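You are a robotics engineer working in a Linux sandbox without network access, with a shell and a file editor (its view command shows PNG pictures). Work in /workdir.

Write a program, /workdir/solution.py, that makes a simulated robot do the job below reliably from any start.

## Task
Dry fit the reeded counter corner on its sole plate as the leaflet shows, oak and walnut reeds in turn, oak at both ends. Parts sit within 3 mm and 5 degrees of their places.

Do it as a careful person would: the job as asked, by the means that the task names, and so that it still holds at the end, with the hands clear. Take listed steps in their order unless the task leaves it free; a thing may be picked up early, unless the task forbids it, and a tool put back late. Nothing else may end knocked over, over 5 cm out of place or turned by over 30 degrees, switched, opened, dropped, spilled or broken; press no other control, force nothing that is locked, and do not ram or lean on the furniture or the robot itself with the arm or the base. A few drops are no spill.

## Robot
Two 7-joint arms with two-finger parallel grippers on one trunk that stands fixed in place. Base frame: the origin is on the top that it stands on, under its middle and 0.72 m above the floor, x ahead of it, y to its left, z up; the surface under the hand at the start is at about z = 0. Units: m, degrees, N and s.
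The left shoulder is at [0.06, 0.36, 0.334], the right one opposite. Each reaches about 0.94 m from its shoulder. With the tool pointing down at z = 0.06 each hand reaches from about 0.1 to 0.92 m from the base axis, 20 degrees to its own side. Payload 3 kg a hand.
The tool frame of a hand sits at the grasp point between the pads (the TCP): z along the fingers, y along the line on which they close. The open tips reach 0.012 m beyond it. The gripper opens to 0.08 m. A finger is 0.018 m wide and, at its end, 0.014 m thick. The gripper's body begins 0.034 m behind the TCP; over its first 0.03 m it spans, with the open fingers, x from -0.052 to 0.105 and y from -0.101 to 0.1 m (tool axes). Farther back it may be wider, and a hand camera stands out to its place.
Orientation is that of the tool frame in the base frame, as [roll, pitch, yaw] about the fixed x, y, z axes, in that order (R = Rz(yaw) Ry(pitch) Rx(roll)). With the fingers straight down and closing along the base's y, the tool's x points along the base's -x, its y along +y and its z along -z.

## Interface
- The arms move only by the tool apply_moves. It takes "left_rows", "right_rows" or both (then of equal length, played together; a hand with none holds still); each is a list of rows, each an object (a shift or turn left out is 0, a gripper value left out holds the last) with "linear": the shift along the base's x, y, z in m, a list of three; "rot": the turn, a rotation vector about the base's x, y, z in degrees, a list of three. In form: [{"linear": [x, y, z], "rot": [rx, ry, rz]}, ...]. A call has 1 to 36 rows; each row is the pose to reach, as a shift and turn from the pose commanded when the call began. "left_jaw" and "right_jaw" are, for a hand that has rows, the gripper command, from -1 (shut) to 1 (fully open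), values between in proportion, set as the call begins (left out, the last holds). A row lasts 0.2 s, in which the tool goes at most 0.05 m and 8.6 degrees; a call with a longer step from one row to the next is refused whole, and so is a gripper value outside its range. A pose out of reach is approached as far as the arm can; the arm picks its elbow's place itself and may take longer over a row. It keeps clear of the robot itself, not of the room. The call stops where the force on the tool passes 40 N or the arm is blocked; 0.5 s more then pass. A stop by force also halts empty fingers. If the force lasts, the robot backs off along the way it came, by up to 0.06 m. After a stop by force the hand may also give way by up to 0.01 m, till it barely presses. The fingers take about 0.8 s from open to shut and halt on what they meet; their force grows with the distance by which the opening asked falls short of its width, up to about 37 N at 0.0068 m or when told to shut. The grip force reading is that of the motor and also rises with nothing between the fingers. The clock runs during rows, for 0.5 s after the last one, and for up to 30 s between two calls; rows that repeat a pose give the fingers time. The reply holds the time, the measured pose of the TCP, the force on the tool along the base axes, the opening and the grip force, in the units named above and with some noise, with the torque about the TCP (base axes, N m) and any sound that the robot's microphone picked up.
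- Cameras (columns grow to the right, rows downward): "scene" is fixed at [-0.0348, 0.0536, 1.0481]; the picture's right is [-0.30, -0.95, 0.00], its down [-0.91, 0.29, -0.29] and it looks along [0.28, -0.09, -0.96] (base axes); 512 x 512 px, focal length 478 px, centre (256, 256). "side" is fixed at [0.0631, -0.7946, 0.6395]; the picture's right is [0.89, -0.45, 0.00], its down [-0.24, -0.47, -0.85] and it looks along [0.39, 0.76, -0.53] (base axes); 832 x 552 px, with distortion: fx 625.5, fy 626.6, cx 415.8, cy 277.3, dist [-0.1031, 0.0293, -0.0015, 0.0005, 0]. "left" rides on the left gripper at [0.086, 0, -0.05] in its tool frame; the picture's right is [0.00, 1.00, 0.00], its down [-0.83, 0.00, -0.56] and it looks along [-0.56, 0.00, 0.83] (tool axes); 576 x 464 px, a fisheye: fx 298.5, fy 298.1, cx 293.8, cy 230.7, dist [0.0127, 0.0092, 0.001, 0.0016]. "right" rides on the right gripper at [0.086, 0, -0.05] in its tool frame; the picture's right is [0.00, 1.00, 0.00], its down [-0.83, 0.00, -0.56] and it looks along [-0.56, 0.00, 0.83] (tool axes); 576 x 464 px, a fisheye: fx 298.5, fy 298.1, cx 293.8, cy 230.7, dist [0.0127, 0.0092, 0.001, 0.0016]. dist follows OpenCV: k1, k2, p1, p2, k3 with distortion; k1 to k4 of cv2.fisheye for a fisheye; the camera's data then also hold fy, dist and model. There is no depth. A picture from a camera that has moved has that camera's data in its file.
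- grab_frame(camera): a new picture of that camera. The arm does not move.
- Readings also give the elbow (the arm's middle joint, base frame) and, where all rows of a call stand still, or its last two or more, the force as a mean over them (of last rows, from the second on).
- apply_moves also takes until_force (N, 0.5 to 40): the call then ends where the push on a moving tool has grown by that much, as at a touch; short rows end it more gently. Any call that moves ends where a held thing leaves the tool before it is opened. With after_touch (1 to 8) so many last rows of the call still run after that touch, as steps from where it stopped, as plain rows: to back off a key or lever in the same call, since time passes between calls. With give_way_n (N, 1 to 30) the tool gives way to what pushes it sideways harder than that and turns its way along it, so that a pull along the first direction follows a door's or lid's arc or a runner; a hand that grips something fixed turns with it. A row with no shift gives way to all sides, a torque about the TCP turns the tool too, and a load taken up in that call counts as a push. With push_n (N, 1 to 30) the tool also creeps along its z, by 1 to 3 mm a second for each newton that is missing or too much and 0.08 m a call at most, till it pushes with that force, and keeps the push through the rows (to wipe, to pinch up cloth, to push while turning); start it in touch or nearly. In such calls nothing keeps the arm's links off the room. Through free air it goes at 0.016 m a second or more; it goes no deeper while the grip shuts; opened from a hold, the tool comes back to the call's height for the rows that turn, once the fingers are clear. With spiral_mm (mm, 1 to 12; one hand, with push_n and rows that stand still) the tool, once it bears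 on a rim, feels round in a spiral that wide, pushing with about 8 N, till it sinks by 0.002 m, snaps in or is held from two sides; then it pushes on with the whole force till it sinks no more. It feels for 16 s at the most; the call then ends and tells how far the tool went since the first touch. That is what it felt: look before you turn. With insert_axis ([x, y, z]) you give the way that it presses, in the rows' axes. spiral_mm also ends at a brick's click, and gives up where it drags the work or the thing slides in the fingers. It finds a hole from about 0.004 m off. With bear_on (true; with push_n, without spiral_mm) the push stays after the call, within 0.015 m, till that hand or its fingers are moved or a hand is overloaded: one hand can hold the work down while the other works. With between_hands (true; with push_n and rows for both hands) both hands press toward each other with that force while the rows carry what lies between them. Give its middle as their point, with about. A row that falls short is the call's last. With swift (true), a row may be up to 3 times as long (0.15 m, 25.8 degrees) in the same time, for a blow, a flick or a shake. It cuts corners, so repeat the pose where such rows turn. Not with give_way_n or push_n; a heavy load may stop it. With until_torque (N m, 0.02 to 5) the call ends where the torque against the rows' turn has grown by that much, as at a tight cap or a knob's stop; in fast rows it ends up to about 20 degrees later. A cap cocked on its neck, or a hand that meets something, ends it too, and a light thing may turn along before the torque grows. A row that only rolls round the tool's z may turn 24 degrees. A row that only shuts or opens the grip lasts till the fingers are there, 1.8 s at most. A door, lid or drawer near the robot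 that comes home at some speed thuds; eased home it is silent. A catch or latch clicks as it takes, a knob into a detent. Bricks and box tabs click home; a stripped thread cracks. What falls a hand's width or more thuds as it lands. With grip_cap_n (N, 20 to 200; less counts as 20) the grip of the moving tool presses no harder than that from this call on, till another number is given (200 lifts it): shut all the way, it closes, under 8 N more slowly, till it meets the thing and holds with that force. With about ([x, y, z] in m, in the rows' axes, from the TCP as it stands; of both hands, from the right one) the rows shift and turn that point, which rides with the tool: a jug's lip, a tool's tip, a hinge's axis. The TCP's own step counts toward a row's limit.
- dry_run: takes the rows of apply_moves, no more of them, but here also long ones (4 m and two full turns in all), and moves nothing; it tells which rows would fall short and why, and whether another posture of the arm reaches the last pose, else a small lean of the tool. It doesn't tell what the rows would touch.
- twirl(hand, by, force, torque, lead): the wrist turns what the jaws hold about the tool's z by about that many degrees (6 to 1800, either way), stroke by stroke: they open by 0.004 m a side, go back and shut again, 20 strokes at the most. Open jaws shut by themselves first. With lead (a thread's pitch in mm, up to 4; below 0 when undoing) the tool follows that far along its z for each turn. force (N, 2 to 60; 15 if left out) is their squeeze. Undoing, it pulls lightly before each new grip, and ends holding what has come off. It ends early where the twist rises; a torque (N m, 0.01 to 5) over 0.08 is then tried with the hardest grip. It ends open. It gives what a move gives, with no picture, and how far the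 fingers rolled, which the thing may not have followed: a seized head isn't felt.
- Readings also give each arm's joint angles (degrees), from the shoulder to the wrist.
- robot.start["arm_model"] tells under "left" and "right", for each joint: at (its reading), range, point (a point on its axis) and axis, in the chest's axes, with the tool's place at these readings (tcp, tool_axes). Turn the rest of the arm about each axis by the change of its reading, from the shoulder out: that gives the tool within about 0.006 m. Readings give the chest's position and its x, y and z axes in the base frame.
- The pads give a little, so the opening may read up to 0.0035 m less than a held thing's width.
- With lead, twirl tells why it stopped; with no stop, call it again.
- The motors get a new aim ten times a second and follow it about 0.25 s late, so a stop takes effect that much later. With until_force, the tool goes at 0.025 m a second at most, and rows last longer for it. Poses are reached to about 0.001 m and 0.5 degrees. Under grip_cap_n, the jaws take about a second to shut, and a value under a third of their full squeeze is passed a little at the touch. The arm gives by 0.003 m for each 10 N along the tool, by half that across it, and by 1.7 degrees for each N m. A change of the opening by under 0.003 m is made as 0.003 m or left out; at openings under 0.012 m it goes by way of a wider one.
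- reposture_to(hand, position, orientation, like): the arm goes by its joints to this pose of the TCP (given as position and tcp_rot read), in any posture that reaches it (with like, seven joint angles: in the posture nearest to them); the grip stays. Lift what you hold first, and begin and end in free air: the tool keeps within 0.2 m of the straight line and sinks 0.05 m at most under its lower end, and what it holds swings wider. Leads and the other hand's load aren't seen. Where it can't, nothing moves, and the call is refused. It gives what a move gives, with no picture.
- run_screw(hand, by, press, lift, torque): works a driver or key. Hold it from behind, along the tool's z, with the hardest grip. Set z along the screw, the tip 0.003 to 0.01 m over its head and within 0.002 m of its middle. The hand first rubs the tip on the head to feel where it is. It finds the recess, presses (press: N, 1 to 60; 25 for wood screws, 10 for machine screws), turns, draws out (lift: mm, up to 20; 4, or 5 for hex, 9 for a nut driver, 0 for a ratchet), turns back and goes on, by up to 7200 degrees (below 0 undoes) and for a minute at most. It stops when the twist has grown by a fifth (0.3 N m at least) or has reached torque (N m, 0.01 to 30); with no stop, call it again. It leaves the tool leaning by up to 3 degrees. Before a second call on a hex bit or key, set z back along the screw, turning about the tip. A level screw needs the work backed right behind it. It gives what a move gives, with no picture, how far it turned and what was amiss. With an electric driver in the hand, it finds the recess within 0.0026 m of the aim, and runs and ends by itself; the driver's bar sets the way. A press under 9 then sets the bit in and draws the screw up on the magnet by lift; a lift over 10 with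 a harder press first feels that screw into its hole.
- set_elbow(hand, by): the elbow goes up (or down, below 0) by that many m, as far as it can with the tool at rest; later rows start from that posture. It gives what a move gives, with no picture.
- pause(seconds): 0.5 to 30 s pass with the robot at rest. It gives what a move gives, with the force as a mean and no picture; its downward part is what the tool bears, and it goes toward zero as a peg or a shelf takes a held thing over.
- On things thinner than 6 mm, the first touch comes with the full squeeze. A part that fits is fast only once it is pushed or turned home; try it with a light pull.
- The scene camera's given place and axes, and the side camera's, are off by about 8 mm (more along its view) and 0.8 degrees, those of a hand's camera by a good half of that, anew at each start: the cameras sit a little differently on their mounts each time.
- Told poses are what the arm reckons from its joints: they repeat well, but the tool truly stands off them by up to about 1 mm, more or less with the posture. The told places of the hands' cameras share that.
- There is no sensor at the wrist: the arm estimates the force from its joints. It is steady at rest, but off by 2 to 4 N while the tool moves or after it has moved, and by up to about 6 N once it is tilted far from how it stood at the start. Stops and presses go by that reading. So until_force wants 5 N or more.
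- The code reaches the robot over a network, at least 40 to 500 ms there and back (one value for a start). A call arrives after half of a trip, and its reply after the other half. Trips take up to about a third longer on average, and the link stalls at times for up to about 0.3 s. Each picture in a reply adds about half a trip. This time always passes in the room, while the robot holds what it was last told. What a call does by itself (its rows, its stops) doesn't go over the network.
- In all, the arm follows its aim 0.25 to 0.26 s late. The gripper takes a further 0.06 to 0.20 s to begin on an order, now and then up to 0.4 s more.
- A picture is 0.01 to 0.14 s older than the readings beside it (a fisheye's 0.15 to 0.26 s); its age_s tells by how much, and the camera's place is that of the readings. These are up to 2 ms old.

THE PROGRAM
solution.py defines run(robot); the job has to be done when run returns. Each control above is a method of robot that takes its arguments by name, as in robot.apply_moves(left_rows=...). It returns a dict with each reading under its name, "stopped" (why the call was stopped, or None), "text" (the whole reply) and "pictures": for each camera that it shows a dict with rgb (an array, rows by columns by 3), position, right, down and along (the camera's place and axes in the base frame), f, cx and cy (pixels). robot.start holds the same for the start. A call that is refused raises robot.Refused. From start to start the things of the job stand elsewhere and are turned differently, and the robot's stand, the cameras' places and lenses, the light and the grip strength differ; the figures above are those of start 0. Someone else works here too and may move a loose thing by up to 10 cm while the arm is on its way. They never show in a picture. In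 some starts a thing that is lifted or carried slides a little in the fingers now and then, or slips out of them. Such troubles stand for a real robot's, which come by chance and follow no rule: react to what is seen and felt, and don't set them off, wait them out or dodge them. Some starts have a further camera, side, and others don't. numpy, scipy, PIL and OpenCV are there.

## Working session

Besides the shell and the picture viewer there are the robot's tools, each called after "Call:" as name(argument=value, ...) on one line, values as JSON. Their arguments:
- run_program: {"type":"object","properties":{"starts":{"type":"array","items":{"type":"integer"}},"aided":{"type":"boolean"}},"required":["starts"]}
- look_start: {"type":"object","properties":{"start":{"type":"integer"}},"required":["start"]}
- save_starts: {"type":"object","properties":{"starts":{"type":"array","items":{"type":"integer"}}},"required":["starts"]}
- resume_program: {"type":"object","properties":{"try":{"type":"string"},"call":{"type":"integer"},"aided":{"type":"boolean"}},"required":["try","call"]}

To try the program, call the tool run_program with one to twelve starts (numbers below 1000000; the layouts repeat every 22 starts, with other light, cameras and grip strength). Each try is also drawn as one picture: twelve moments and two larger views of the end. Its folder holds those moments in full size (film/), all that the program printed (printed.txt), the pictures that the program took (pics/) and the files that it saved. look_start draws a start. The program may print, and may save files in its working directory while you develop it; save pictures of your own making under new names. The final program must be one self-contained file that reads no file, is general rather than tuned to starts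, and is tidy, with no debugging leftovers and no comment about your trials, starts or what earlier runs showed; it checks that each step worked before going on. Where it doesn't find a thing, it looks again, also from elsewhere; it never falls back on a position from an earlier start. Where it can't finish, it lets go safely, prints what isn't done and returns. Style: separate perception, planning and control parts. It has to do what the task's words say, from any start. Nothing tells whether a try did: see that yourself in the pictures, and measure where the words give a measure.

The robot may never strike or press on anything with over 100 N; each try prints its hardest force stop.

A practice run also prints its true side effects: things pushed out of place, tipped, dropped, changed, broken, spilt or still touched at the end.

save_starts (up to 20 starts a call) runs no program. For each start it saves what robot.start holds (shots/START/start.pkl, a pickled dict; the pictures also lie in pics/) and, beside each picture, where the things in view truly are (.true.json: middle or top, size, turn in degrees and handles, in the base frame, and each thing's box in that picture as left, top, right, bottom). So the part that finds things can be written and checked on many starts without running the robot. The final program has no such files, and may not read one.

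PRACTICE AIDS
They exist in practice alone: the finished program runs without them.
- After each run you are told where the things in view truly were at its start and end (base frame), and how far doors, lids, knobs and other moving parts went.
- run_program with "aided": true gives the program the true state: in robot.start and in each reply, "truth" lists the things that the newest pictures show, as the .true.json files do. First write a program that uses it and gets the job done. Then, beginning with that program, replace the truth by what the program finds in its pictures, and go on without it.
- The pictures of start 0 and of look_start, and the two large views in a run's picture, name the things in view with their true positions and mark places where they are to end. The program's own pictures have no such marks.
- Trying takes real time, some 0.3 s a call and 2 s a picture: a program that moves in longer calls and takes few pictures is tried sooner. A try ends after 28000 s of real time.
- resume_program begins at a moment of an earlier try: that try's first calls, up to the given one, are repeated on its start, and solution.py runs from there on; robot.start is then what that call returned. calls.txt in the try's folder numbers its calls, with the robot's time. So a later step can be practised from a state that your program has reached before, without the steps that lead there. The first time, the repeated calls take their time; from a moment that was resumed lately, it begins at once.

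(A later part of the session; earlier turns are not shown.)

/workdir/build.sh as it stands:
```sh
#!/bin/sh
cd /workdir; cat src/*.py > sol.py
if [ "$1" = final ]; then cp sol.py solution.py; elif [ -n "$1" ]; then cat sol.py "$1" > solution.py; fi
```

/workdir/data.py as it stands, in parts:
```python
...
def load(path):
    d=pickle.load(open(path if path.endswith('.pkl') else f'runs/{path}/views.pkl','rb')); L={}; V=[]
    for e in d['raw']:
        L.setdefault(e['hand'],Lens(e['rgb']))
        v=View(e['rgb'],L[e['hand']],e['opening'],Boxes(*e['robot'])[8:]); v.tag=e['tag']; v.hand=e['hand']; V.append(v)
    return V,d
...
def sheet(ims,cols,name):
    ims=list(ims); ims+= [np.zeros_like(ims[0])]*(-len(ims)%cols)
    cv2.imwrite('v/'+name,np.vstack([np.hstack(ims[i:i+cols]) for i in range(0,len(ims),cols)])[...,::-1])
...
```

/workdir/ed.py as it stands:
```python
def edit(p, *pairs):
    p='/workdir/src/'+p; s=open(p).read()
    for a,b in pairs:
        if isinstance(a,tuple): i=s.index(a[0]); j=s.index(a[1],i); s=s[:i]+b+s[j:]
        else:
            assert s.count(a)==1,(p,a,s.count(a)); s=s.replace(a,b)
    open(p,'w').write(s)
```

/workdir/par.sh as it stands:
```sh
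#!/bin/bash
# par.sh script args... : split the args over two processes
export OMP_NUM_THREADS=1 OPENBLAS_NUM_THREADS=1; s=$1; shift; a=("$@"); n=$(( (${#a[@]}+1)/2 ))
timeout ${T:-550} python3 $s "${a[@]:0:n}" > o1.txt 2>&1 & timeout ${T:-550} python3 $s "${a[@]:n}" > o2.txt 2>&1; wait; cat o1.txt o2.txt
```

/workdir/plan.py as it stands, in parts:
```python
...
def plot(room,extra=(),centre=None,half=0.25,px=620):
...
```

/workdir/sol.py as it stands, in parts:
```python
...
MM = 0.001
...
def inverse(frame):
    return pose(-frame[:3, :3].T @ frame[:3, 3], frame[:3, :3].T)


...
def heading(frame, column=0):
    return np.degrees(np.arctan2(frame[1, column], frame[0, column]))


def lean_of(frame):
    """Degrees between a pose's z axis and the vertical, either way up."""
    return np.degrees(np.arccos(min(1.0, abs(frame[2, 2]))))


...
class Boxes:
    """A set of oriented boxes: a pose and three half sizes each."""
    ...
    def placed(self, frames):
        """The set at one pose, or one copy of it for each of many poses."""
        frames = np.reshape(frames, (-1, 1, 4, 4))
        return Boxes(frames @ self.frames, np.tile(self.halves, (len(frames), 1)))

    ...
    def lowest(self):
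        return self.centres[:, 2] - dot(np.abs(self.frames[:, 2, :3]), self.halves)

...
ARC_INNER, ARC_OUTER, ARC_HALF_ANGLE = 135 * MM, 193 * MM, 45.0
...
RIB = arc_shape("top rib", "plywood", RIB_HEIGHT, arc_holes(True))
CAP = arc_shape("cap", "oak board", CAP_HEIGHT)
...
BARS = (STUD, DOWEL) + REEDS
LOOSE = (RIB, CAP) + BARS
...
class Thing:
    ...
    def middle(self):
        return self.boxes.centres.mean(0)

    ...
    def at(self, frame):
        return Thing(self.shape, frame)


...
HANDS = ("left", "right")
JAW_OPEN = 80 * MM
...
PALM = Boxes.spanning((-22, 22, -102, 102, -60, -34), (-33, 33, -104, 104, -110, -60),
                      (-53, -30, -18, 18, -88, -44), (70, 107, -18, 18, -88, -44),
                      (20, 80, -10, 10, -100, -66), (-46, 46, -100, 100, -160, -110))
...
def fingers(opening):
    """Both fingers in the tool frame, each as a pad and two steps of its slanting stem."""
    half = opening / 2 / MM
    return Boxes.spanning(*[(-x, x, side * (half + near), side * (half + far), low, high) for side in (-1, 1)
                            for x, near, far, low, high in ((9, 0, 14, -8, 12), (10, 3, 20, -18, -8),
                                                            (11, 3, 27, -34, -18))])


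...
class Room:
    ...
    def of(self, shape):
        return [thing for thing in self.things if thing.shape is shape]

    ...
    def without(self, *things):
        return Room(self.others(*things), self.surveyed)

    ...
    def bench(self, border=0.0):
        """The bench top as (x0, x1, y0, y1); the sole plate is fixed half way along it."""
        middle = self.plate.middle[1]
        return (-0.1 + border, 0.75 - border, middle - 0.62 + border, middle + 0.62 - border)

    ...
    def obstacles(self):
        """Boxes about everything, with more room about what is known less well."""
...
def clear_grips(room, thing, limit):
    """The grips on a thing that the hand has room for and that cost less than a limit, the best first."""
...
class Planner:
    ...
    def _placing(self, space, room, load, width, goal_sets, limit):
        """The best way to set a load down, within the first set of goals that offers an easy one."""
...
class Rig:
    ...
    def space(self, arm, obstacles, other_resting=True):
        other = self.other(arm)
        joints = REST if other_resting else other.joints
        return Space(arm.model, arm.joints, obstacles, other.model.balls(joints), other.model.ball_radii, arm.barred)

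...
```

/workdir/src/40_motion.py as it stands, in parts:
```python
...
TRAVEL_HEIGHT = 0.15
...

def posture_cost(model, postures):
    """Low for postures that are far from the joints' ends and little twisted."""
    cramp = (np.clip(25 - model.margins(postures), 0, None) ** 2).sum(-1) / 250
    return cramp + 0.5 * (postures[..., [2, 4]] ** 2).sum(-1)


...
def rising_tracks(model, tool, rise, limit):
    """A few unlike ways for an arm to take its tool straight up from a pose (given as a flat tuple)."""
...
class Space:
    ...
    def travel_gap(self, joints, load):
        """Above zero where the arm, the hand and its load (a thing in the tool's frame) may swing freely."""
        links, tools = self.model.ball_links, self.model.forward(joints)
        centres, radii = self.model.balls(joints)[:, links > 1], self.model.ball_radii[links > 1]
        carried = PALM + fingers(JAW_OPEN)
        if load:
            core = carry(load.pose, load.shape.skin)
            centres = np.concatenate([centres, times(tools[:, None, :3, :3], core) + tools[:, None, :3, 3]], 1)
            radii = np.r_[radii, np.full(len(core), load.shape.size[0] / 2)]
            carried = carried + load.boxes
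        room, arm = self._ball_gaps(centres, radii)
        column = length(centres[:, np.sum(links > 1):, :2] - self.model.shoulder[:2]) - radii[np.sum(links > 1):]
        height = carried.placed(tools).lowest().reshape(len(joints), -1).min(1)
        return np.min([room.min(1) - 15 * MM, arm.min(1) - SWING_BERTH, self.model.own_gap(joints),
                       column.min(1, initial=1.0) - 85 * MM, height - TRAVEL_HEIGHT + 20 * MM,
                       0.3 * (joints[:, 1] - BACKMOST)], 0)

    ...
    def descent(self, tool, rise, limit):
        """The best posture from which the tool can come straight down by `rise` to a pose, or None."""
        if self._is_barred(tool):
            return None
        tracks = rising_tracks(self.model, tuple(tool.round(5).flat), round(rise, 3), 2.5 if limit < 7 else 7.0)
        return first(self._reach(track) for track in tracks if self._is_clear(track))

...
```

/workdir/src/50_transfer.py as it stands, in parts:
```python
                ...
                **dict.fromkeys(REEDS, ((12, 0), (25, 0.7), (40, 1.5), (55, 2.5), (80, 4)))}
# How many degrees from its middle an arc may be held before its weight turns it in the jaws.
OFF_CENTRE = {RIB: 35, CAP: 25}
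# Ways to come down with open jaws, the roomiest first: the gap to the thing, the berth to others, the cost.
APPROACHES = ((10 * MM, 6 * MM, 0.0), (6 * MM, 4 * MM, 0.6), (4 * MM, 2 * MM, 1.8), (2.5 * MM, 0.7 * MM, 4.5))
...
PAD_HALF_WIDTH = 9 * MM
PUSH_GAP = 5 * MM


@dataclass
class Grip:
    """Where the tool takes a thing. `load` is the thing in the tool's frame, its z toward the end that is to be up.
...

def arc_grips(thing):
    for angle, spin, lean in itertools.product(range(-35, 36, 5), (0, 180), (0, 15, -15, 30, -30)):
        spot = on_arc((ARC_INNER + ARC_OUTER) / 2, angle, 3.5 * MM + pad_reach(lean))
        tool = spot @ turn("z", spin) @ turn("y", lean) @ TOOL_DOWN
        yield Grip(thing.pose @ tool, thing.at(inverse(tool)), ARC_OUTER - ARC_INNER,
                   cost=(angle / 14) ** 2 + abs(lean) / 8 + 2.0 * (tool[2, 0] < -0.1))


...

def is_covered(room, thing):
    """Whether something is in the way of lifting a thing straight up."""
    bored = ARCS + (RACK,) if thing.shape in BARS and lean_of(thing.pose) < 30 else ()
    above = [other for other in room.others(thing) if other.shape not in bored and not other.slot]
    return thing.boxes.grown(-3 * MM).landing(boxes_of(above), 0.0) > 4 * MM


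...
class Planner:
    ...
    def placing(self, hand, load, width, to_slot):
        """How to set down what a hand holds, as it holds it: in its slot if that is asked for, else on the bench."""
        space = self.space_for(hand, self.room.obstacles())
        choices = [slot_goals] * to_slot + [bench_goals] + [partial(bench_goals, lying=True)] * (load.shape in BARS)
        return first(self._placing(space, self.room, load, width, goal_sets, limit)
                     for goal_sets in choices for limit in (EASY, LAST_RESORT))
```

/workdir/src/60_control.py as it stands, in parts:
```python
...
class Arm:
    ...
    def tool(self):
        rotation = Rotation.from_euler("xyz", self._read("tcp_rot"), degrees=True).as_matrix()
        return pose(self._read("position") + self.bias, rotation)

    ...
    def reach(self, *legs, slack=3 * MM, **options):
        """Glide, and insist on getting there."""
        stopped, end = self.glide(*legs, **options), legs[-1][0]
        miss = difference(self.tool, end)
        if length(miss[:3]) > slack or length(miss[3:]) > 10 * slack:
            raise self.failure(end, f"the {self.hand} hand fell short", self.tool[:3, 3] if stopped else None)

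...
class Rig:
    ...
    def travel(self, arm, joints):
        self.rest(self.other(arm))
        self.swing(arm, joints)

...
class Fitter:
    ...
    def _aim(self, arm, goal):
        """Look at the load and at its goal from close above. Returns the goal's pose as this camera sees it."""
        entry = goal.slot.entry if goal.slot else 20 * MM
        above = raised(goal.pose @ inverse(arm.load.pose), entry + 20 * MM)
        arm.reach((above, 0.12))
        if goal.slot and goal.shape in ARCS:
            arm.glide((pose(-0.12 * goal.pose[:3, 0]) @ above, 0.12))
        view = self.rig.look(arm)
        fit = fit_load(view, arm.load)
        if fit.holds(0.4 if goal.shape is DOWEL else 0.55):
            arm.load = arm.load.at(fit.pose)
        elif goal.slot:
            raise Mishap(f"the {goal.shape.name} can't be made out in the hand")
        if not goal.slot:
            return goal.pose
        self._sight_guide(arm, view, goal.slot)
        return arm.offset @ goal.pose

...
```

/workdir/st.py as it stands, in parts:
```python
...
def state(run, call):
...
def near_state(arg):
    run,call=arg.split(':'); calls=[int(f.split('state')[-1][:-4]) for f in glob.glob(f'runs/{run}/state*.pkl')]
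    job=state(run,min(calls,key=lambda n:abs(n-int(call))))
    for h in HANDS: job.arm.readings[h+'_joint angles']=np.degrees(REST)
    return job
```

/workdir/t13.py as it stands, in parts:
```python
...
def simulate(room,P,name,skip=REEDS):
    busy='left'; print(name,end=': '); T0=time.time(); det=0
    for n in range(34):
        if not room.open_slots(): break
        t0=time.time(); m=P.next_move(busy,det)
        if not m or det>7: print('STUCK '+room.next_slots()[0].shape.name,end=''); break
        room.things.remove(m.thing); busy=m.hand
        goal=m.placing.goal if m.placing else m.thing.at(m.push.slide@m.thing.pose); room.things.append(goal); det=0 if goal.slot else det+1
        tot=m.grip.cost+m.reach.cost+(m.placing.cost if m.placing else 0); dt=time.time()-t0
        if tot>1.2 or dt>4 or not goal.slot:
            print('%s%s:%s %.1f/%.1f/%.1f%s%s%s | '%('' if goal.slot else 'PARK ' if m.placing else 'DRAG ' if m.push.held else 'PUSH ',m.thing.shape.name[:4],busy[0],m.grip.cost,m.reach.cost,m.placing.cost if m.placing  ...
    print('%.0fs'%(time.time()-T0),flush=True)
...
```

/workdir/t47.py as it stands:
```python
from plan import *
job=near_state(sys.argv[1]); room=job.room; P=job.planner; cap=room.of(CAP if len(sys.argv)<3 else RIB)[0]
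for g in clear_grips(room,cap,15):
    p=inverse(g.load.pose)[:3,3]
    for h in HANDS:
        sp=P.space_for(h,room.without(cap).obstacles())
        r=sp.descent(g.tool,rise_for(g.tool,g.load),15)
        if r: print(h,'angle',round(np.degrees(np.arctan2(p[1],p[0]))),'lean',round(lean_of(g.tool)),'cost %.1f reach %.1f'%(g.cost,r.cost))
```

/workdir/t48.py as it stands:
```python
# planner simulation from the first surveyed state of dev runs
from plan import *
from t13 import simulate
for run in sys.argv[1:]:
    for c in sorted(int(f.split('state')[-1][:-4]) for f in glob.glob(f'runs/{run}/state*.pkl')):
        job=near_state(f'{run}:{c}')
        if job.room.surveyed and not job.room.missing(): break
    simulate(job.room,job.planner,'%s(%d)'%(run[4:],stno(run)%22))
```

```bash
cd /workdir; sed -i "s/ else 'DRAG ' if m.push.held else 'PUSH '/ else 'PUSH '/" t13.py; export OMP_NUM_THREADS=1; (echo L12; python3 t47.py 025_start56:69; echo L12b; python3 t47.py 024_start34:69) > o1.txt 2>&1 & (echo L5; python3 t47.py 031_start71:69) > o2.txt 2>&1; wait; cat o1.txt o2.txt; grep -n -i "cap" runs/025_start56/log.txt | head -30
```

```text
L12
left angle 35 lean 15 cost 10.7 reach 0.0
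L12b
left angle 35 lean 15 cost 11.9 reach 0.0
L5
left angle -30 lean 30 cost 8.9 reach 2.9
left angle -25 lean 15 cost 9.6 reach 1.3
left angle -25 lean 30 cost 11.4 reach 1.2
left angle -25 lean 15 cost 11.6 reach 0.4
2:[67 594s] PLAN 34s left cap [114.85 -40.52  11.  ] -> [ 366.98 -295.36   37.  ] cost 10.7/0.0/0.0 lean 15 open 69
3:[70 636s]    _spot cap v18 [ 0.29  0.23  0.   -0.    0.   -0.32] sup 0.88 n 209
4:[73 645s]    _spot cap v19 [-0.88  1.83  0.    0.    0.   -0.23] sup 0.89 n 363
9:[89 723s]    _check cap v22 [-1.2  -0.01 -0.    0.    0.   -0.9 ] sup 0.88 n 211
181:[562 2629s] PLAN 1s left cap [ 365.78 -295.37   37.  ] -> slot17 cost 0.0/0.4/0.0 lean 0 open 78
182:[567 2645s]    _spot cap v92 [ 0.76 -0.06 -0.   -0.    0.    0.38] sup 0.84 n 189
183:[570 2650s]    _spot cap v93 [-0.11  0.5  -0.93  0.01  1.36 -0.08] sup 0.84 n 365
```

```bash
cd /workdir; grep -n -i -B1 -A3 "cap" runs/031_start71/log.txt | cut -c1-190 | head -70; grep -n "def fit_load" -A22 src/*.py
```

```text
2-[110 518s] RECOUNT 12s lacking {}
3:[110 525s] PLAN 7s left cap [ 241.06 -374.1    11.  ] -> [357.9  393.44  11.  ] cost 8.9/2.9/0.7 lean 30 open 69
4:[116 556s]    _spot cap v30 [ 0.93  1.27  0.   -0.    0.    0.41] sup 0.96 n 212
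5:[119 561s]    _spot cap v31 [ 0.44  0.56  0.    0.    0.   -0.06] sup 0.95 n 309
6-[121 565s]    move left F [ 1.2 -0.2  0.2] w 70.0 z 17.9 stop: None 
7-[125 579s]   load v32 [-1.53 -0.1   0.22  0.3   4.   -0.34] sup 0.83 n 58
8-[131 604s]   load v33 [-2.71  0.13  0.28  0.55 13.69 -0.94] sup 0.89 n 65
--
10-[137 639s]    move left F [0.9 1.1 0.2] w 58.3 z 24.9 stop: stopped in row 9 (left hand): the force on the tool changed by as much as was asked; the commanded pose now lies on the row's l
11:[141 648s]    _check cap v35 [-3.76  2.15  0.    0.   -0.   -1.06] sup 0.46 n 203
12:[142 651s] MISHAP the cap does not seem to sit right [0.36 0.39 0.01]
13-[154 704s] RECOUNT 20s lacking {'walnut reed': 1}
14-[193 864s] RECOUNT 23s lacking {}
15-[193 865s] PLAN 1s left stud [ 284.28 -232.23   20.  ] -> slot0 cost 1.7/0.0/0.0 lean 15 open 38
src/30_search.py:286:def fit_load(view, load):
src/30_search.py-287-    """Where a load sits in the tool's frame. Between the pads it can slide, and pivot about the closing line.
src/30_search.py-288-
src/30_search.py-289-    The held cap shows neither holes nor ends, so it is taken to have kept its place along its arc. A dowel shows
src/30_search.py-290-    only its two ends and lies along the whole of the pads, so it is taken to slide down at the most.
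src/30_search.py-291-    """
src/30_search.py-292-    sideways = (0,) if load.shape in (CAP, DOWEL) else (0, 5, -5)
src/30_search.py-293-    pivots = (0,) if load.shape is DOWEL else (0, 5, -5, 10, -10, 16, -16, 24, -24)
src/30_search.py-294-    freedom = (3 * MM if any(sideways) else 0.1 * MM, 0.5 * MM, 3 * MM, 0.7, 5 if any(pivots) else 0.1, 0.7)
src/30_search.py-295-    frame = view.tool @ turn("y", np.degrees(np.arctan2(-view.tool[2, 0], -view.tool[2, 2])))
src/30_search.py-296-
src/30_search.py-297-    def from_guess(pivot, across, down):
src/30_search.py-298-        moved = frame @ shift(across * MM, 0, down * MM) @ turn("y", pivot) @ inverse(frame)
src/30_search.py-299-        return fit_pose([view], load.at(moved @ view.tool @ load.pose), Boxes(), freedom, 4 * MM, frame)
src/30_search.py-300-
src/30_search.py-301-    best = from_guess(0, 0, 0)
src/30_search.py-302-    if not best.holds(0.8):
src/30_search.py-303-        guesses = itertools.product(pivots, sideways, (0, 6, 12))
src/30_search.py-304-        best = max([best] + [from_guess(*guess) for guess in guesses],
src/30_search.py-305-                   key=lambda fit: (fit.support + 0.1 * (fit is best)) * (fit.count > 8))
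src/30_search.py-306-    return Fit(inverse(view.tool) @ best.pose, best.support, best.count)
src/30_search.py-307-
src/30_search.py-308-
```

```bash
cd /workdir; sed -n 1,16p runs/031_start71/log.txt | cut -c1-260; ls runs/031_start71 | head -30; sed -n 118,145p runs/031_start71/calls.txt | cut -c1-170; cat st.py | head -40
```

```text
[68 374s] RECOUNT 125s lacking {'stud': 1}
[110 518s] RECOUNT 12s lacking {}
[110 525s] PLAN 7s left cap [ 241.06 -374.1    11.  ] -> [357.9  393.44  11.  ] cost 8.9/2.9/0.7 lean 30 open 69
[116 556s]    _spot cap v30 [ 0.93  1.27  0.   -0.    0.    0.41] sup 0.96 n 212
[119 561s]    _spot cap v31 [ 0.44  0.56  0.    0.    0.   -0.06] sup 0.95 n 309
[121 565s]    move left F [ 1.2 -0.2  0.2] w 70.0 z 17.9 stop: None 
[125 579s]   load v32 [-1.53 -0.1   0.22  0.3   4.   -0.34] sup 0.83 n 58
[131 604s]   load v33 [-2.71  0.13  0.28  0.55 13.69 -0.94] sup 0.89 n 65
[136 632s]   load v34 [ 0.16 -0.03 -0.82 -0.02  6.49  0.36] sup 0.83 n 71
[137 639s]    move left F [0.9 1.1 0.2] w 58.3 z 24.9 stop: stopped in row 9 (left hand): the force on the tool changed by as much as was asked; the commanded pose now lies on the row's line, as far along as the tool got 
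[141 648s]    _check cap v35 [-3.76  2.15  0.    0.   -0.   -1.06] sup 0.46 n 203
[142 651s] MISHAP the cap does not seem to sit right [0.36 0.39 0.01]
[154 704s] RECOUNT 20s lacking {'walnut reed': 1}
[193 864s] RECOUNT 23s lacking {}
[193 865s] PLAN 1s left stud [ 284.28 -232.23   20.  ] -> slot0 cost 1.7/0.0/0.0 lean 15 open 38
[199 906s]    _spot stud v52 [ 0.81  0.66  0.   -0.   -0.    0.23] sup 0.90 n 138
calls.txt
film
film.png
log.txt
pics
printed.txt
solution.py
state110.pkl
state131.pkl
state142.pkl
state154.pkl
state193.pkl
state2.pkl
state219.pkl
state242.pkl
state68.pkl
swings.pkl
view000.pkl
view001.pkl
view002.pkl
view003.pkl
view004.pkl
view005.pkl
view006.pkl
view007.pkl
view008.pkl
view009.pkl
view010.pkl
view011.pkl
view012.pkl
118 257.0 s pause
119 257.2 s grab_frame
120 258.6 s apply_moves
121 260.9 s apply_moves
122 263.3 s apply_moves
123 265.8 s apply_moves
124 266.9 s pause
125 267.1 s grab_frame
126 269.1 s apply_moves
127 273.9 s reposture_to
128 275.6 s reposture_to
129 277.5 s apply_moves
130 278.7 s pause
131 278.8 s grab_frame
132 282.4 s apply_moves
133 286.8 s reposture_to
134 288.7 s apply_moves
135 289.8 s pause
136 289.9 s grab_frame
137 293.5 s apply_moves
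138 295.3 s apply_moves
139 297.3 s apply_moves
140 298.4 s pause
141 298.6 s grab_frame
142 301.9 s apply_moves
143 306.0 s reposture_to
144 307.1 s pause
145 307.2 s grab_frame
from data import *
import sol
_SH = {s.name: s for s in list(STOCK) + [PLATE]}
def lt(ts): return [Thing(_SH[n], p, SLOTS[k] if k is not None else None) for n, p, k in ts]
def state(run, call):
    d=pickle.load(open(f'runs/{run}/state{call}.pkl','rb'))
    class R:
        start={**d['start'], **d['readings'], 'arm_model': d['start']['arm_model']}
        Refused=KeyError
        reposture_to=apply_moves=pause=None
    job=Job(R); job.room.things[:]=lt(d['things']); job.room.surveyed=d['surveyed']; job.arm=job.rig.arms[d['hand']]
    for h,(lens,bias,load) in d['arms'].items():
        x=job.rig.arms[h]; x.lens=Lens.__new__(Lens); x.lens.__dict__.update(lens or {}); x.bias=bias; x.load=first(lt(load))
    return job
_L={}
def view(run,no):
    e=pickle.load(open(f'runs/{run}/view{no:03d}.pkl','rb'))
    L=_L.setdefault((run,e['hand']),Lens(e['rgb'])); L.bench_colour=e['bench']
    last=sorted(glob.glob(f'runs/{run}/state*.pkl'),key=lambda f:int(f.split('state')[-1][:-4]))[-1]
    lens=pickle.load(open(last,'rb'))['arms'][e['hand']][0]
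    L.error=lens['error'] if lens else e['error']
    v=View(e['rgb'],L,e['opening'],Boxes(*e['robot'])[8:]); v.tag=e['tag']; v.hand=e['hand']; v.things=lt(e['things']); v.load=first(lt(e['load'])); v.truth=e['truth']; v.call=e['call']; v.no=no; v.opening=e['opening']
    return v
def swings(run):
    out=[]; f=open(f'runs/{run}/swings.pkl','rb')
    while True:
        try: out.append(pickle.load(f))
        except EOFError: return out
def near_state(arg):
    run,call=arg.split(':'); calls=[int(f.split('state')[-1][:-4]) for f in glob.glob(f'runs/{run}/state*.pkl')]
    job=state(run,min(calls,key=lambda n:abs(n-int(call))))
    for h in HANDS: job.arm.readings[h+'_joint angles']=np.degrees(REST)
    return job
```

```bash
cd /workdir; python3 - <<'E'
from st import *
ims=[cv2.resize(np.ascontiguousarray(pickle.load(open(f'runs/031_start71/view{n:03d}.pkl','rb'))['rgb']['rgb']),(432,348)) for n in (31,32,33,34,35,36)]
sheet(ims,3,'a.png')
for n in (32,33,34,35):
    e=pickle.load(open(f'runs/031_start71/view{n:03d}.pkl','rb'))
    for t in e['truth']:
        if 'cap' in t.get('name','') and 'leaflet' not in t.get('name',''): print(n,{k:v for k,v in t.items() if k in('name','middle','turn','size','tilt')})
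j=state('031_start71',110)
print([(t.shape.name,t.middle.round(3),round(heading(t.pose))) for t in j.room.things if t.shape not in LOOSE])
j=state('031_start71',193)
print([(t.shape.name,t.middle.round(3),round(heading(t.pose))) for t in j.room.things if t.shape not in BARS])
E
```

```text
32 {'name': 'curved oak cap', 'size': [0.273, 0.098, 0.022], 'tilt': 4}
33 {'name': 'curved oak cap', 'size': [0.273, 0.098, 0.022], 'tilt': 13}
34 {'name': 'curved oak cap', 'size': [0.273, 0.098, 0.022], 'tilt': 5}
35 {'name': 'curved oak cap', 'size': [0.273, 0.098, 0.022], 'tilt': 10}
[('sole plate', array([ 0.285, -0.05 ,  0.012]), -180), ('leaflet', array([ 0.665, -0.025,  0.133]), 0), ('carton', array([0.655, 0.381, 0.035]), -86), ('carton', array([ 0.655, -0.491,  0.035]), -93), ('rack', array([ 0.431, -0.317,  0.013]), -91), ('rack', array([0.445, 0.177, 0.013]), -93)]
[('sole plate', array([ 0.285, -0.05 ,  0.012]), -180), ('leaflet', array([ 0.665, -0.025,  0.133]), 0), ('carton', array([0.655, 0.381, 0.035]), -86), ('carton', array([ 0.655, -0.491,  0.035]), -93), ('rack', array([ 0.431, -0.317,  0.013]), -91), ('rack', array([0.445, 0.177, 0.013]), -93), ('top rib', array([0.143, 0.129, 0.009]), -95), ('cap', array([0.362, 0.389, 0.022]), 150)]
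```

View /workdir/v/a.png

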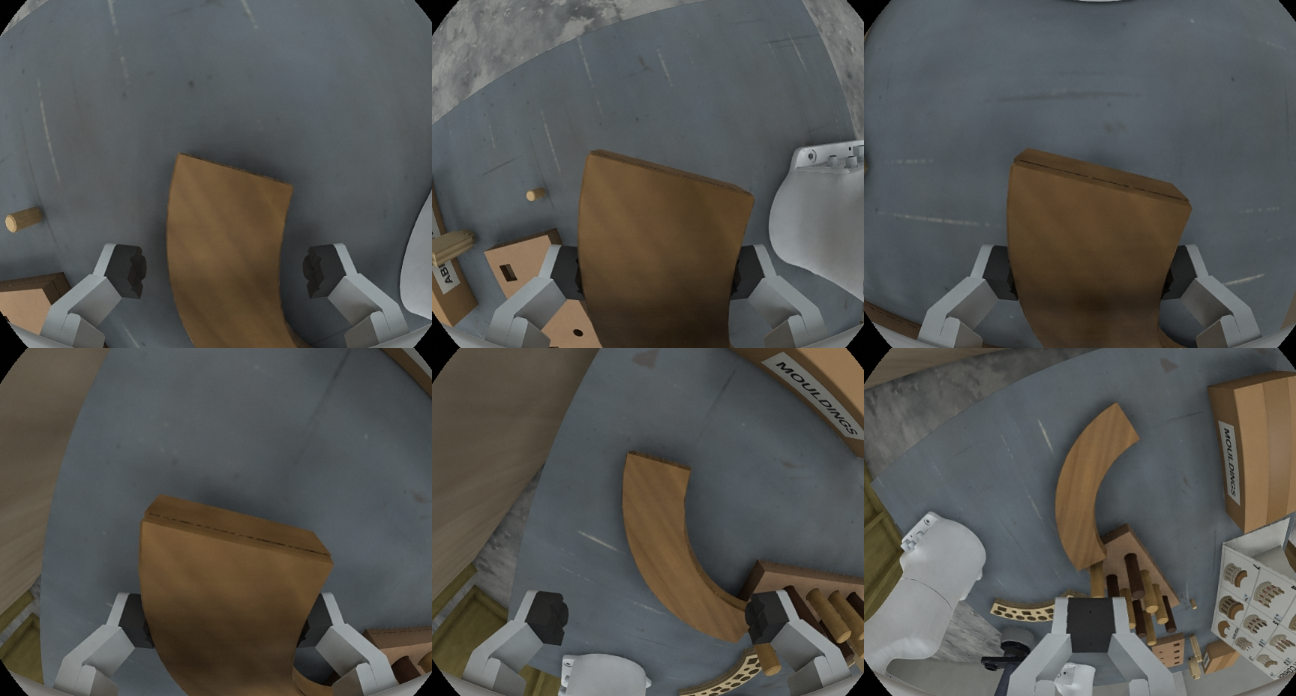

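```bash
cd /workdir; grep -n "TRAVEL_HEIGHT\|hand_with\|rise_for\|fingers(JAW_OPEN)" src/*.py | cut -c1-170; grep -n "def heading" -A4 src/*.py; grep -n "class Thing" -A32 src/10_models.py
```

```text
src/40_motion.py:5:TRAVEL_HEIGHT = 0.15
src/40_motion.py:79:        carried = PALM + fingers(JAW_OPEN)
src/40_motion.py:89:                       column.min(1, initial=1.0) - 85 * MM, height - TRAVEL_HEIGHT + 20 * MM,
src/50_transfer.py:120:def hand_with(load):
src/50_transfer.py:121:    return PALM + fingers(JAW_OPEN) + load.boxes
src/50_transfer.py:124:def rise_for(tool, load):
src/50_transfer.py:126:    return max(30 * MM, TRAVEL_HEIGHT - hand_with(load).placed(tool).lowest().min())
src/50_transfer.py:339:                reach = space.descent(tool, rise_for(tool, load), limit)
src/50_transfer.py:358:                reach = space.descent(grip.tool, rise_for(grip.tool, grip.load), limit)
src/50_transfer.py:384:                reach, end = (space.descent(tool, rise_for(tool, grip.load), limit) for tool in tools[[0, -1]])
src/50_transfer.py:431:        swept = hand_with(load).placed([move.grip.tool] + [goal.pose @ inverse(load.pose)] * bool(goal.slot))
src/50_transfer.py:448:        if gap > 8 * MM and any(space.descent(grip.tool, rise_for(grip.tool, grip.load), 3.0)
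src/60_control.py:129:        carried = PALM + fingers(JAW_OPEN) + (self.load.boxes if self.load else Boxes())
src/60_control.py:130:        height = TRAVEL_HEIGHT - carried.placed(self.tool).lowest().min()
src/60_control.py:507:        low = raised(arm.tool, -hand_with(load).placed(arm.tool).lowest().min())
src/00_geometry.py:90:def heading(frame, column=0):
src/00_geometry.py-91-    return np.degrees(np.arctan2(frame[1, column], frame[0, column]))
src/00_geometry.py-92-
src/00_geometry.py-93-
src/00_geometry.py-94-def lean_of(frame):
234:class Thing:
235-    """A thing at a pose, and the slot that it has been fitted to, if any."""
236-    shape: Shape
237-    pose: np.ndarray
238-    slot: Slot = None
239-
240-    @property
241-    def boxes(self):
242-        return self.shape.boxes.placed(self.pose)
243-
244-    @property
245-    def middle(self):
246-        return self.boxes.centres.mean(0)
247-
248-    @property
249-    def lying(self):
250-        return self.shape in BARS and lean_of(self.pose) > 20
251-
252-    def at(self, frame):
253-        return Thing(self.shape, frame)
254-
255-
256-def boxes_of(things):
257-    return Boxes.joined(thing.boxes for thing in things)
258-
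259-
260-# =============================================================================
261-# Model of the robot
262-# =============================================================================
263-
264-HANDS = ("left", "right")
265-JAW_OPEN = 80 * MM
266-FINGER_TIP = 12 * MM
```

```bash
cd /workdir; python3 - <<'E'
from ed import edit
edit('40_motion.py',
('''TRAVEL_HEIGHT = 0.15
''','''TRAVEL_HEIGHT = 0.15
# How far the end of a lopsided load may sink as its weight turns it in the jaws.
DROOP = 0.1
'''),
('''def posture_cost(model, postures):''','''def hand_with(load):
    """The boxes of the open hand and of its load, if any, in the tool's frame."""
    return PALM + fingers(JAW_OPEN) + (load.boxes if load else Boxes())


def is_lopsided(load):
    """Whether a load is the heavy cap, held near one of its ends."""
    x, y, _ = inverse(load.pose)[:3, 3]
    return load.shape is CAP and abs(np.degrees(np.arctan2(y, x))) > 27


def travel_height(load):
    """How high the hand and its load have to be to clear what stands on the bench."""
    return TRAVEL_HEIGHT + (DROOP if load and is_lopsided(load) else 0.0)


def rise_for(tool, load=None):
    """How far the tool has to go up before it may travel."""
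    return travel_height(load) - hand_with(load).placed(tool).lowest().min()


def posture_cost(model, postures):'''),
('''        carried = PALM + fingers(JAW_OPEN)
        if load:''','''        if load:'''),
('''            carried = carried + load.boxes
''',''),
('height = carried.placed(tools)','height = hand_with(load).placed(tools)'),
('height - TRAVEL_HEIGHT + 20 * MM','height - travel_height(load) + 20 * MM'),
('''        tracks = rising_tracks(self.model, tuple(tool.round(5).flat), round(rise, 3), 2.5 if limit < 7 else 7.0)
''','''        rise = round(max(30 * MM, rise), 3)
        tracks = rising_tracks(self.model, tuple(tool.round(5).flat), rise, 2.5 if limit < 7 else 7.0)
'''))
edit('50_transfer.py',
('''# How many degrees from its middle an arc may be held before its weight turns it in the jaws.
OFF_CENTRE = {RIB: 35, CAP: 25}
''',''),
('''        yield Grip(thing.pose @ tool, thing.at(inverse(tool)), ARC_OUTER - ARC_INNER,
                   cost=(angle / 14) ** 2 + abs(lean) / 8 + 2.0 * (tool[2, 0] < -0.1))
''','''        load = thing.at(inverse(tool))
        balance = 7.0 if is_lopsided(load) else (angle / 14) ** 2
        yield Grip(thing.pose @ tool, load, ARC_OUTER - ARC_INNER,
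                   cost=balance + abs(lean) / 8 + 2.0 * (tool[2, 0] < -0.1), rough=is_lopsided(load))
'''),
(('def hand_with(load):','def is_covered'),''),
('space.descent(tool, rise_for(tool, grip.load), limit) for tool in tools','space.descent(tool, rise_for(tool), limit) for tool in tools'),
('''        choices = [slot_goals] * to_slot + [bench_goals] + [partial(bench_goals, lying=True)] * (load.shape in BARS)
''','''        choices = ([slot_goals] * (to_slot and not is_lopsided(load)) + [bench_goals]
                   + [partial(bench_goals, lying=True)] * (load.shape in BARS))
'''))
edit('60_control.py',
('''        carried = PALM + fingers(JAW_OPEN) + (self.load.boxes if self.load else Boxes())
        height = TRAVEL_HEIGHT - carried.placed(self.tool).lowest().min()
''','''        height = rise_for(self.tool, self.load)
'''),
('''        """Look at the load and at its goal from close above. Returns the goal's pose as this camera sees it."""
''','''        """Look at the load and at its goal from close above. Returns the goal's pose as this camera sees it.

        A lopsided load is left as it hangs, since the bench lays it flat again.
        """
'''),
('''        arm.reach((above, 0.12))
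        if goal.slot and''','''        arm.reach((above, 0.12))
        if is_lopsided(arm.load):
            return goal.pose
        if goal.slot and'''))
E
cat ed.py; ./build.sh; grep -n "def shortfall" -A16 src/50_transfer.py; grep -n "least = move" -B3 -A6 src/60_control.py
```

```text
def edit(p, *pairs):
    p='/workdir/src/'+p; s=open(p).read()
    for a,b in pairs:
        if isinstance(a,tuple): i=s.index(a[0]); j=s.index(a[1],i); s=s[:i]+b+s[j:]
        else:
            assert s.count(a)==1,(p,a,s.count(a)); s=s.replace(a,b)
    open(p,'w').write(s)
112:def shortfall(tool, load, width, opening, berth, obstacles):
113-    """How far above a tool pose the hand has to stop, with its jaws on the load as well as open."""
114-    own = load.boxes.placed(tool)
115-    return 0.8 * MM + max(PALM.placed(tool).landing(obstacles + own, berth + 3 * MM) + 3 * MM,
116-                          (fingers(width) + fingers(opening)).placed(tool).landing(obstacles, berth),
117-                          fingers(opening).placed(tool).landing(own.grown(-0.5 * MM), 0.0))
118-
119-
120-def is_covered(room, thing):
121-    """Whether something is in the way of lifting a thing straight up."""
122-    bored = ARCS + (RACK,) if thing.shape in BARS and lean_of(thing.pose) < 30 else ()
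123-    above = [other for other in room.others(thing) if other.shape not in bored and not other.slot]
124-    return thing.boxes.grown(-3 * MM).landing(boxes_of(above), 0.0) > 4 * MM
125-
126-
127-def clear_grips(room, thing, limit):
128-    """The grips on a thing that the hand has room for and that cost less than a limit, the best first."""
328-        arm.reach((tool, 0.025), until_force=9)
329-        arm.set_jaws(0.0)
330-        self.room.things.remove(move.thing)
331:        least = move.thing.shape.size[1] if move.grip.rough else move.grip.width
332-        if not least - 4.5 * MM < arm.opening < move.grip.width + 2.5 * MM:
333-            arm.set_jaws(move.grip.opening)
334-            raise arm.failure(tool, f"the jaws missed the {move.thing.shape.name}", move.thing.middle)
335-        arm.load = move.grip.load
336-        self._lift(arm)
337-        return True
```

```bash
cd /workdir; python3 - <<'E'
from ed import edit
edit('50_transfer.py',
('''        balance = 7.0 if is_lopsided(load) else (angle / 14) ** 2
        yield Grip(thing.pose @ tool, load, ARC_OUTER - ARC_INNER,
                   cost=balance + abs(lean) / 8 + 2.0 * (tool[2, 0] < -0.1), rough=is_lopsided(load))
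''','''        yield Grip(thing.pose @ tool, load, ARC_OUTER - ARC_INNER, rough=is_lopsided(load),
                   cost=(angle / 14) ** 2 + is_lopsided(load) + abs(lean) / 8 + 2.0 * (tool[2, 0] < -0.1))
'''))
E
./build.sh; python3 -c "
from sol import *
print(CAP.size,RIB.size)"; T=560 ./par.sh t48.py 025_start56 024_start34 031_start71 025_start62
```

```text
(0.057999999999999996, 0.057999999999999996, 0.022) (0.057999999999999996, 0.057999999999999996, 0.018000000000000002)
start56(12): PARK dowe:l 0.0/0.0/0.0 19s[ 0.44 -0.08  0.01] | PARK top :r 2.6/0.0/0.0 17s[0.26 0.32 0.01] | stud:l 1.3/0.0/0.0 lean30 15s | stud:r 1.3/0.0/1.0 lean29 11s | stud:l 0.0/0.0/0.0 11s | stud:r 0.0/0.0/0.0 11s | top :r 2.0/0.0/0.6 12s | oak :r 0.0/0.0/0.5 12s | oak :r 0.0/0.0/0.5 11s | oak :r 0.0/0.0/0.5 12s | oak :l 0.0/0.0/0.5 12s | oak :l 0.0/0.8/0.5 11s | waln:l 0.0/0.1/0.7 10s | waln:l 0.0/0.0/0.5 10s | waln:r 0.0/0.0/0.5 8s | waln:l 0.0/0.0/0.5 10s | dowe:r 0.0/0.0/0.3 9s | dowe:l 0.0/0.1/0.3 10s | dowe:r 10.0/0.7/0.6 lean55 59s | STUCK cap306s
start34(12): PARK dowe:l 0.0/0.0/0.0 21s[ 0.44 -0.08  0.01] | stud:l 1.3/0.0/0.0 lean30 19s | stud:r 1.3/0.0/0.9 lean29 14s | stud:l 0.0/0.0/0.0 13s | stud:r 0.0/0.0/0.0 12s | top :r 2.0/0.0/0.6 11s | oak :r 0.0/0.0/0.5 11s | oak :r 0.0/0.0/0.5 10s | oak :r 0.0/0.0/0.5 10s | oak :l 0.0/0.0/0.5 10s | oak :l 0.0/0.8/0.5 10s | waln:l 0.0/0.0/0.7 9s | waln:l 0.0/0.0/0.5 10s | waln:r 0.0/0.0/0.5 13s | waln:l 0.0/0.0/0.5 11s | dowe:l 0.0/0.0/0.8 12s | dowe:l 0.0/0.2/0.3 14s | start71(5): PARK cap:l 9.6/1.3/2.1 lean15 7s[0.36 0.39 0.01] | stud:l 1.7/0.0/0.0 lean15 | dowe:r 0.0/0.6/1.0 | 16s
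start62(18): PARK dowe:l 0.6/0.0/0.0[0.4  0.06 0.01] | PUSH cap:r 0.0/0.0/0.0 lean49 9s[ 0.22 -0.23  0.01] | stud:r 2.8/0.0/0.0 lean45 | 19s
```

```bash
cd /workdir; export OMP_NUM_THREADS=1; cat > t50.py <<'E'
from plan import *
job=near_state(sys.argv[1]); room=job.room; P=job.planner; cap=room.of(CAP)[0]
gs=list(clear_grips(room,cap,15))
for g in gs:
    p=inverse(g.load.pose)[:3,3]
    for h in HANDS:
        sp=P.space_for(h,room.without(cap).obstacles())
        out=[]
        for rise in (0.15,0.18,0.2,0.22,0.25):
            r=sp.descent(g.tool,rise,15); out.append(None if not r else round(r.cost,1))
        if any(o is not None for o in out):
            pl=P._placing(sp,room.without(cap),g.load,g.width,bench_goals,15)
            print(h,'angle',round(np.degrees(np.arctan2(p[1],p[0]))),'lean',round(lean_of(g.tool)),'cost %.1f'%g.cost,out, pl and (pl.cost,pl.goal.middle.round(2)))
g=gs[0]
sheet([plot(room,[(hand_with(g.load).placed(g.tool),(255,0,0)) for g in gs[:1]],centre=(0.3,0),half=0.5,px=900)],1,'a.png')
E
python3 t50.py 025_start56:69; python3 t50.py 024_start34:69
```

```text
left angle 35 lean 15 cost 11.7 [0.0, 0.0, 0.0, 0.0, None] (0.0, array([ 0.37, -0.3 ,  0.04]))
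left angle 35 lean 15 cost 12.9 [0.0, 0.0, 0.0, None, None] (0.0, array([ 0.37, -0.3 ,  0.04]))
```

View /workdir/v/a.png

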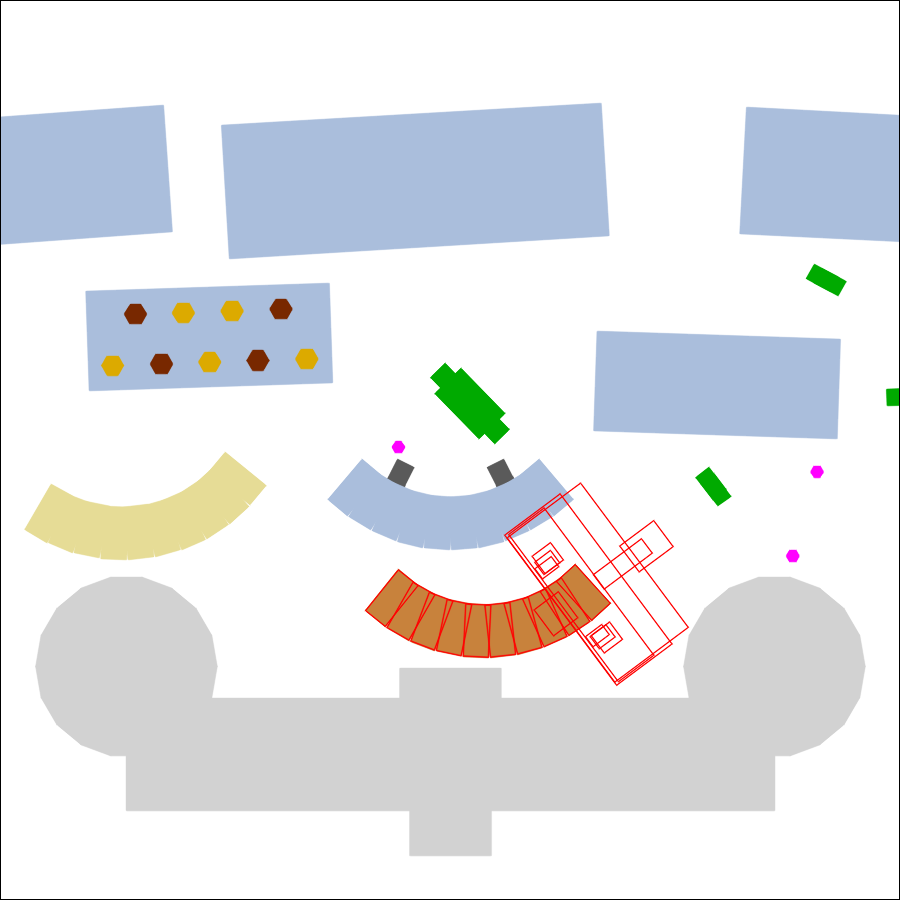

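```bash
cd /workdir; python3 - <<'E'
from ed import edit
edit('40_motion.py',
('''# How far the end of a lopsided load may sink as its weight turns it in the jaws.
DROOP = 0.1
''',''),
(('def is_lopsided(load):','def posture_cost'),'''def rise_for(tool, load=None):
    """How far the tool has to go up for the hand and its load to clear what stands on the bench."""
    return TRAVEL_HEIGHT - hand_with(load).placed(tool).lowest().min()


'''),
('height - travel_height(load) + 20 * MM','height - TRAVEL_HEIGHT + 20 * MM'))
edit('50_transfer.py',
('''PUSH_GAP = 5 * MM
''','''PUSH_GAP = 5 * MM
# How far the end of a lopsided load may sink on its way, as its weight turns it in the jaws.
DROOP = 0.1
'''),
('''def arc_grips(thing):''','''def is_lopsided(load):
    """Whether a load is the heavy cap, held near one of its ends."""
    x, y, _ = inverse(load.pose)[:3, 3]
    return load.shape is CAP and abs(np.degrees(np.arctan2(y, x))) > 27


def arc_grips(thing):'''),
('reach = space.descent(tool, rise_for(tool, load), limit)','reach = space.descent(tool, rise_for(tool, load) + DROOP * is_lopsided(load), limit)'))
E
./build.sh; T=560 ./par.sh t48.py 025_start56 024_start34 031_start71 025_start62 025_start58 025_start63
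```

```text
start56(12): PARK cap:l 11.7/0.0/0.0 lean15 6s[ 0.37 -0.3   0.04] | PARK dowe:l 0.0/0.0/0.0[ 0.44 -0.08  0.01] | PARK top :r 2.6/0.0/0.0[0.26 0.32 0.01] | stud:l 1.3/0.0/0.0 lean30 | stud:r 1.3/0.0/1.0 lean29 | top :r 2.0/0.0/0.6 | oak :l 0.0/0.8/0.5 | dowe:r 11.0/0.7/0.1 lean55 71s | 91s
start34(12): PARK cap:l 12.9/0.0/0.0 lean15 9s[ 0.37 -0.3   0.04] | PARK dowe:l 0.0/0.0/0.0[ 0.44 -0.08  0.01] | stud:l 1.3/0.0/0.0 lean30 | stud:r 1.3/0.0/0.9 lean29 | top :r 2.0/0.0/0.6 | oak :l 0.0/0.8/0.5 | dowe:l 0.0/0.2/0.3 4s | dowe:r 11.0/0.7/0.1 lean54 73s | 97s
start71(5): PARK cap:l 9.6/1.3/2.1 lean15 8s[0.36 0.39 0.01] | stud:l 1.7/0.0/0.0 lean15 | dowe:r 0.0/0.6/1.0 | 18s
start62(18): PARK dowe:l 0.6/0.0/0.0[0.4  0.06 0.01] | PUSH cap:r 0.0/0.0/0.0 lean49 8s[ 0.22 -0.23  0.01] | stud:r 2.8/0.0/0.0 lean45 | 17s
start58(14): PARK stud:r 4.6/0.0/0.0 7s[ 0.46 -0.15  0.01] | PARK stud:r 2.0/0.0/0.0[ 0.2  -0.03  0.05] | top :r 0.5/0.0/1.3 | dowe:l 2.5/0.0/0.5 lean14 | dowe:l 1.9/0.0/0.5 lean15 | cap:r 3.9/0.6/0.0 lean30 | 23s
start63(19): PARK stud:l 2.7/0.0/0.0 5s[0.2  0.01 0.02] | PARK waln:l 0.0/0.0/0.0 5s[0.54 0.11 0.05] | PARK dowe:l 0.0/0.0/0.0 7s[ 0.3  -0.39  0.01] | PARK stud:l 4.0/0.0/0.0 6s[ 0.48 -0.09  0.01] | stud:l 1.7/0.0/0.0 lean14 | stud:l 3.0/0.0/0.3 lean14 | PARK stud:r 5.0/0.0/0.0 lean14 5s[ 0.48 -0.09  0.01] | PARK stud:l 3.0/0.0/0.0 lean14 13s[ 0.52 -0.05  0.05] | top :r 0.5/0.0/1.3 | cap:r 3.9/1.5/0.0 lean29 5s | 58s
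```

```bash
cd /workdir
./build.sh final; cp solution.py solution_v2.py; python3 -c "import solution"; awk 'length>120' solution.py | wc -l; python3 -m pyflakes solution.py 2>&1 | head; python3 - <<'E'
import re,ast
s=open('solution.py').read()
t=ast.parse(s)
names=set()
for n in ast.walk(t):
    if isinstance(n,(ast.FunctionDef,ast.ClassDef)): names.add(n.name)
    if isinstance(n,ast.Name) and isinstance(n.ctx,ast.Store) and n.id.isupper(): names.add(n.id)
    if isinstance(n,ast.alias): names.add((n.asname or n.name))
print([n for n in names if len(re.findall(r'\b'+re.escape(n)+r'\b',s))<2])
E
```

```text
0
python3.13: No module named pyflakes
['__len__', 'run', '__add__', '__getitem__']
```

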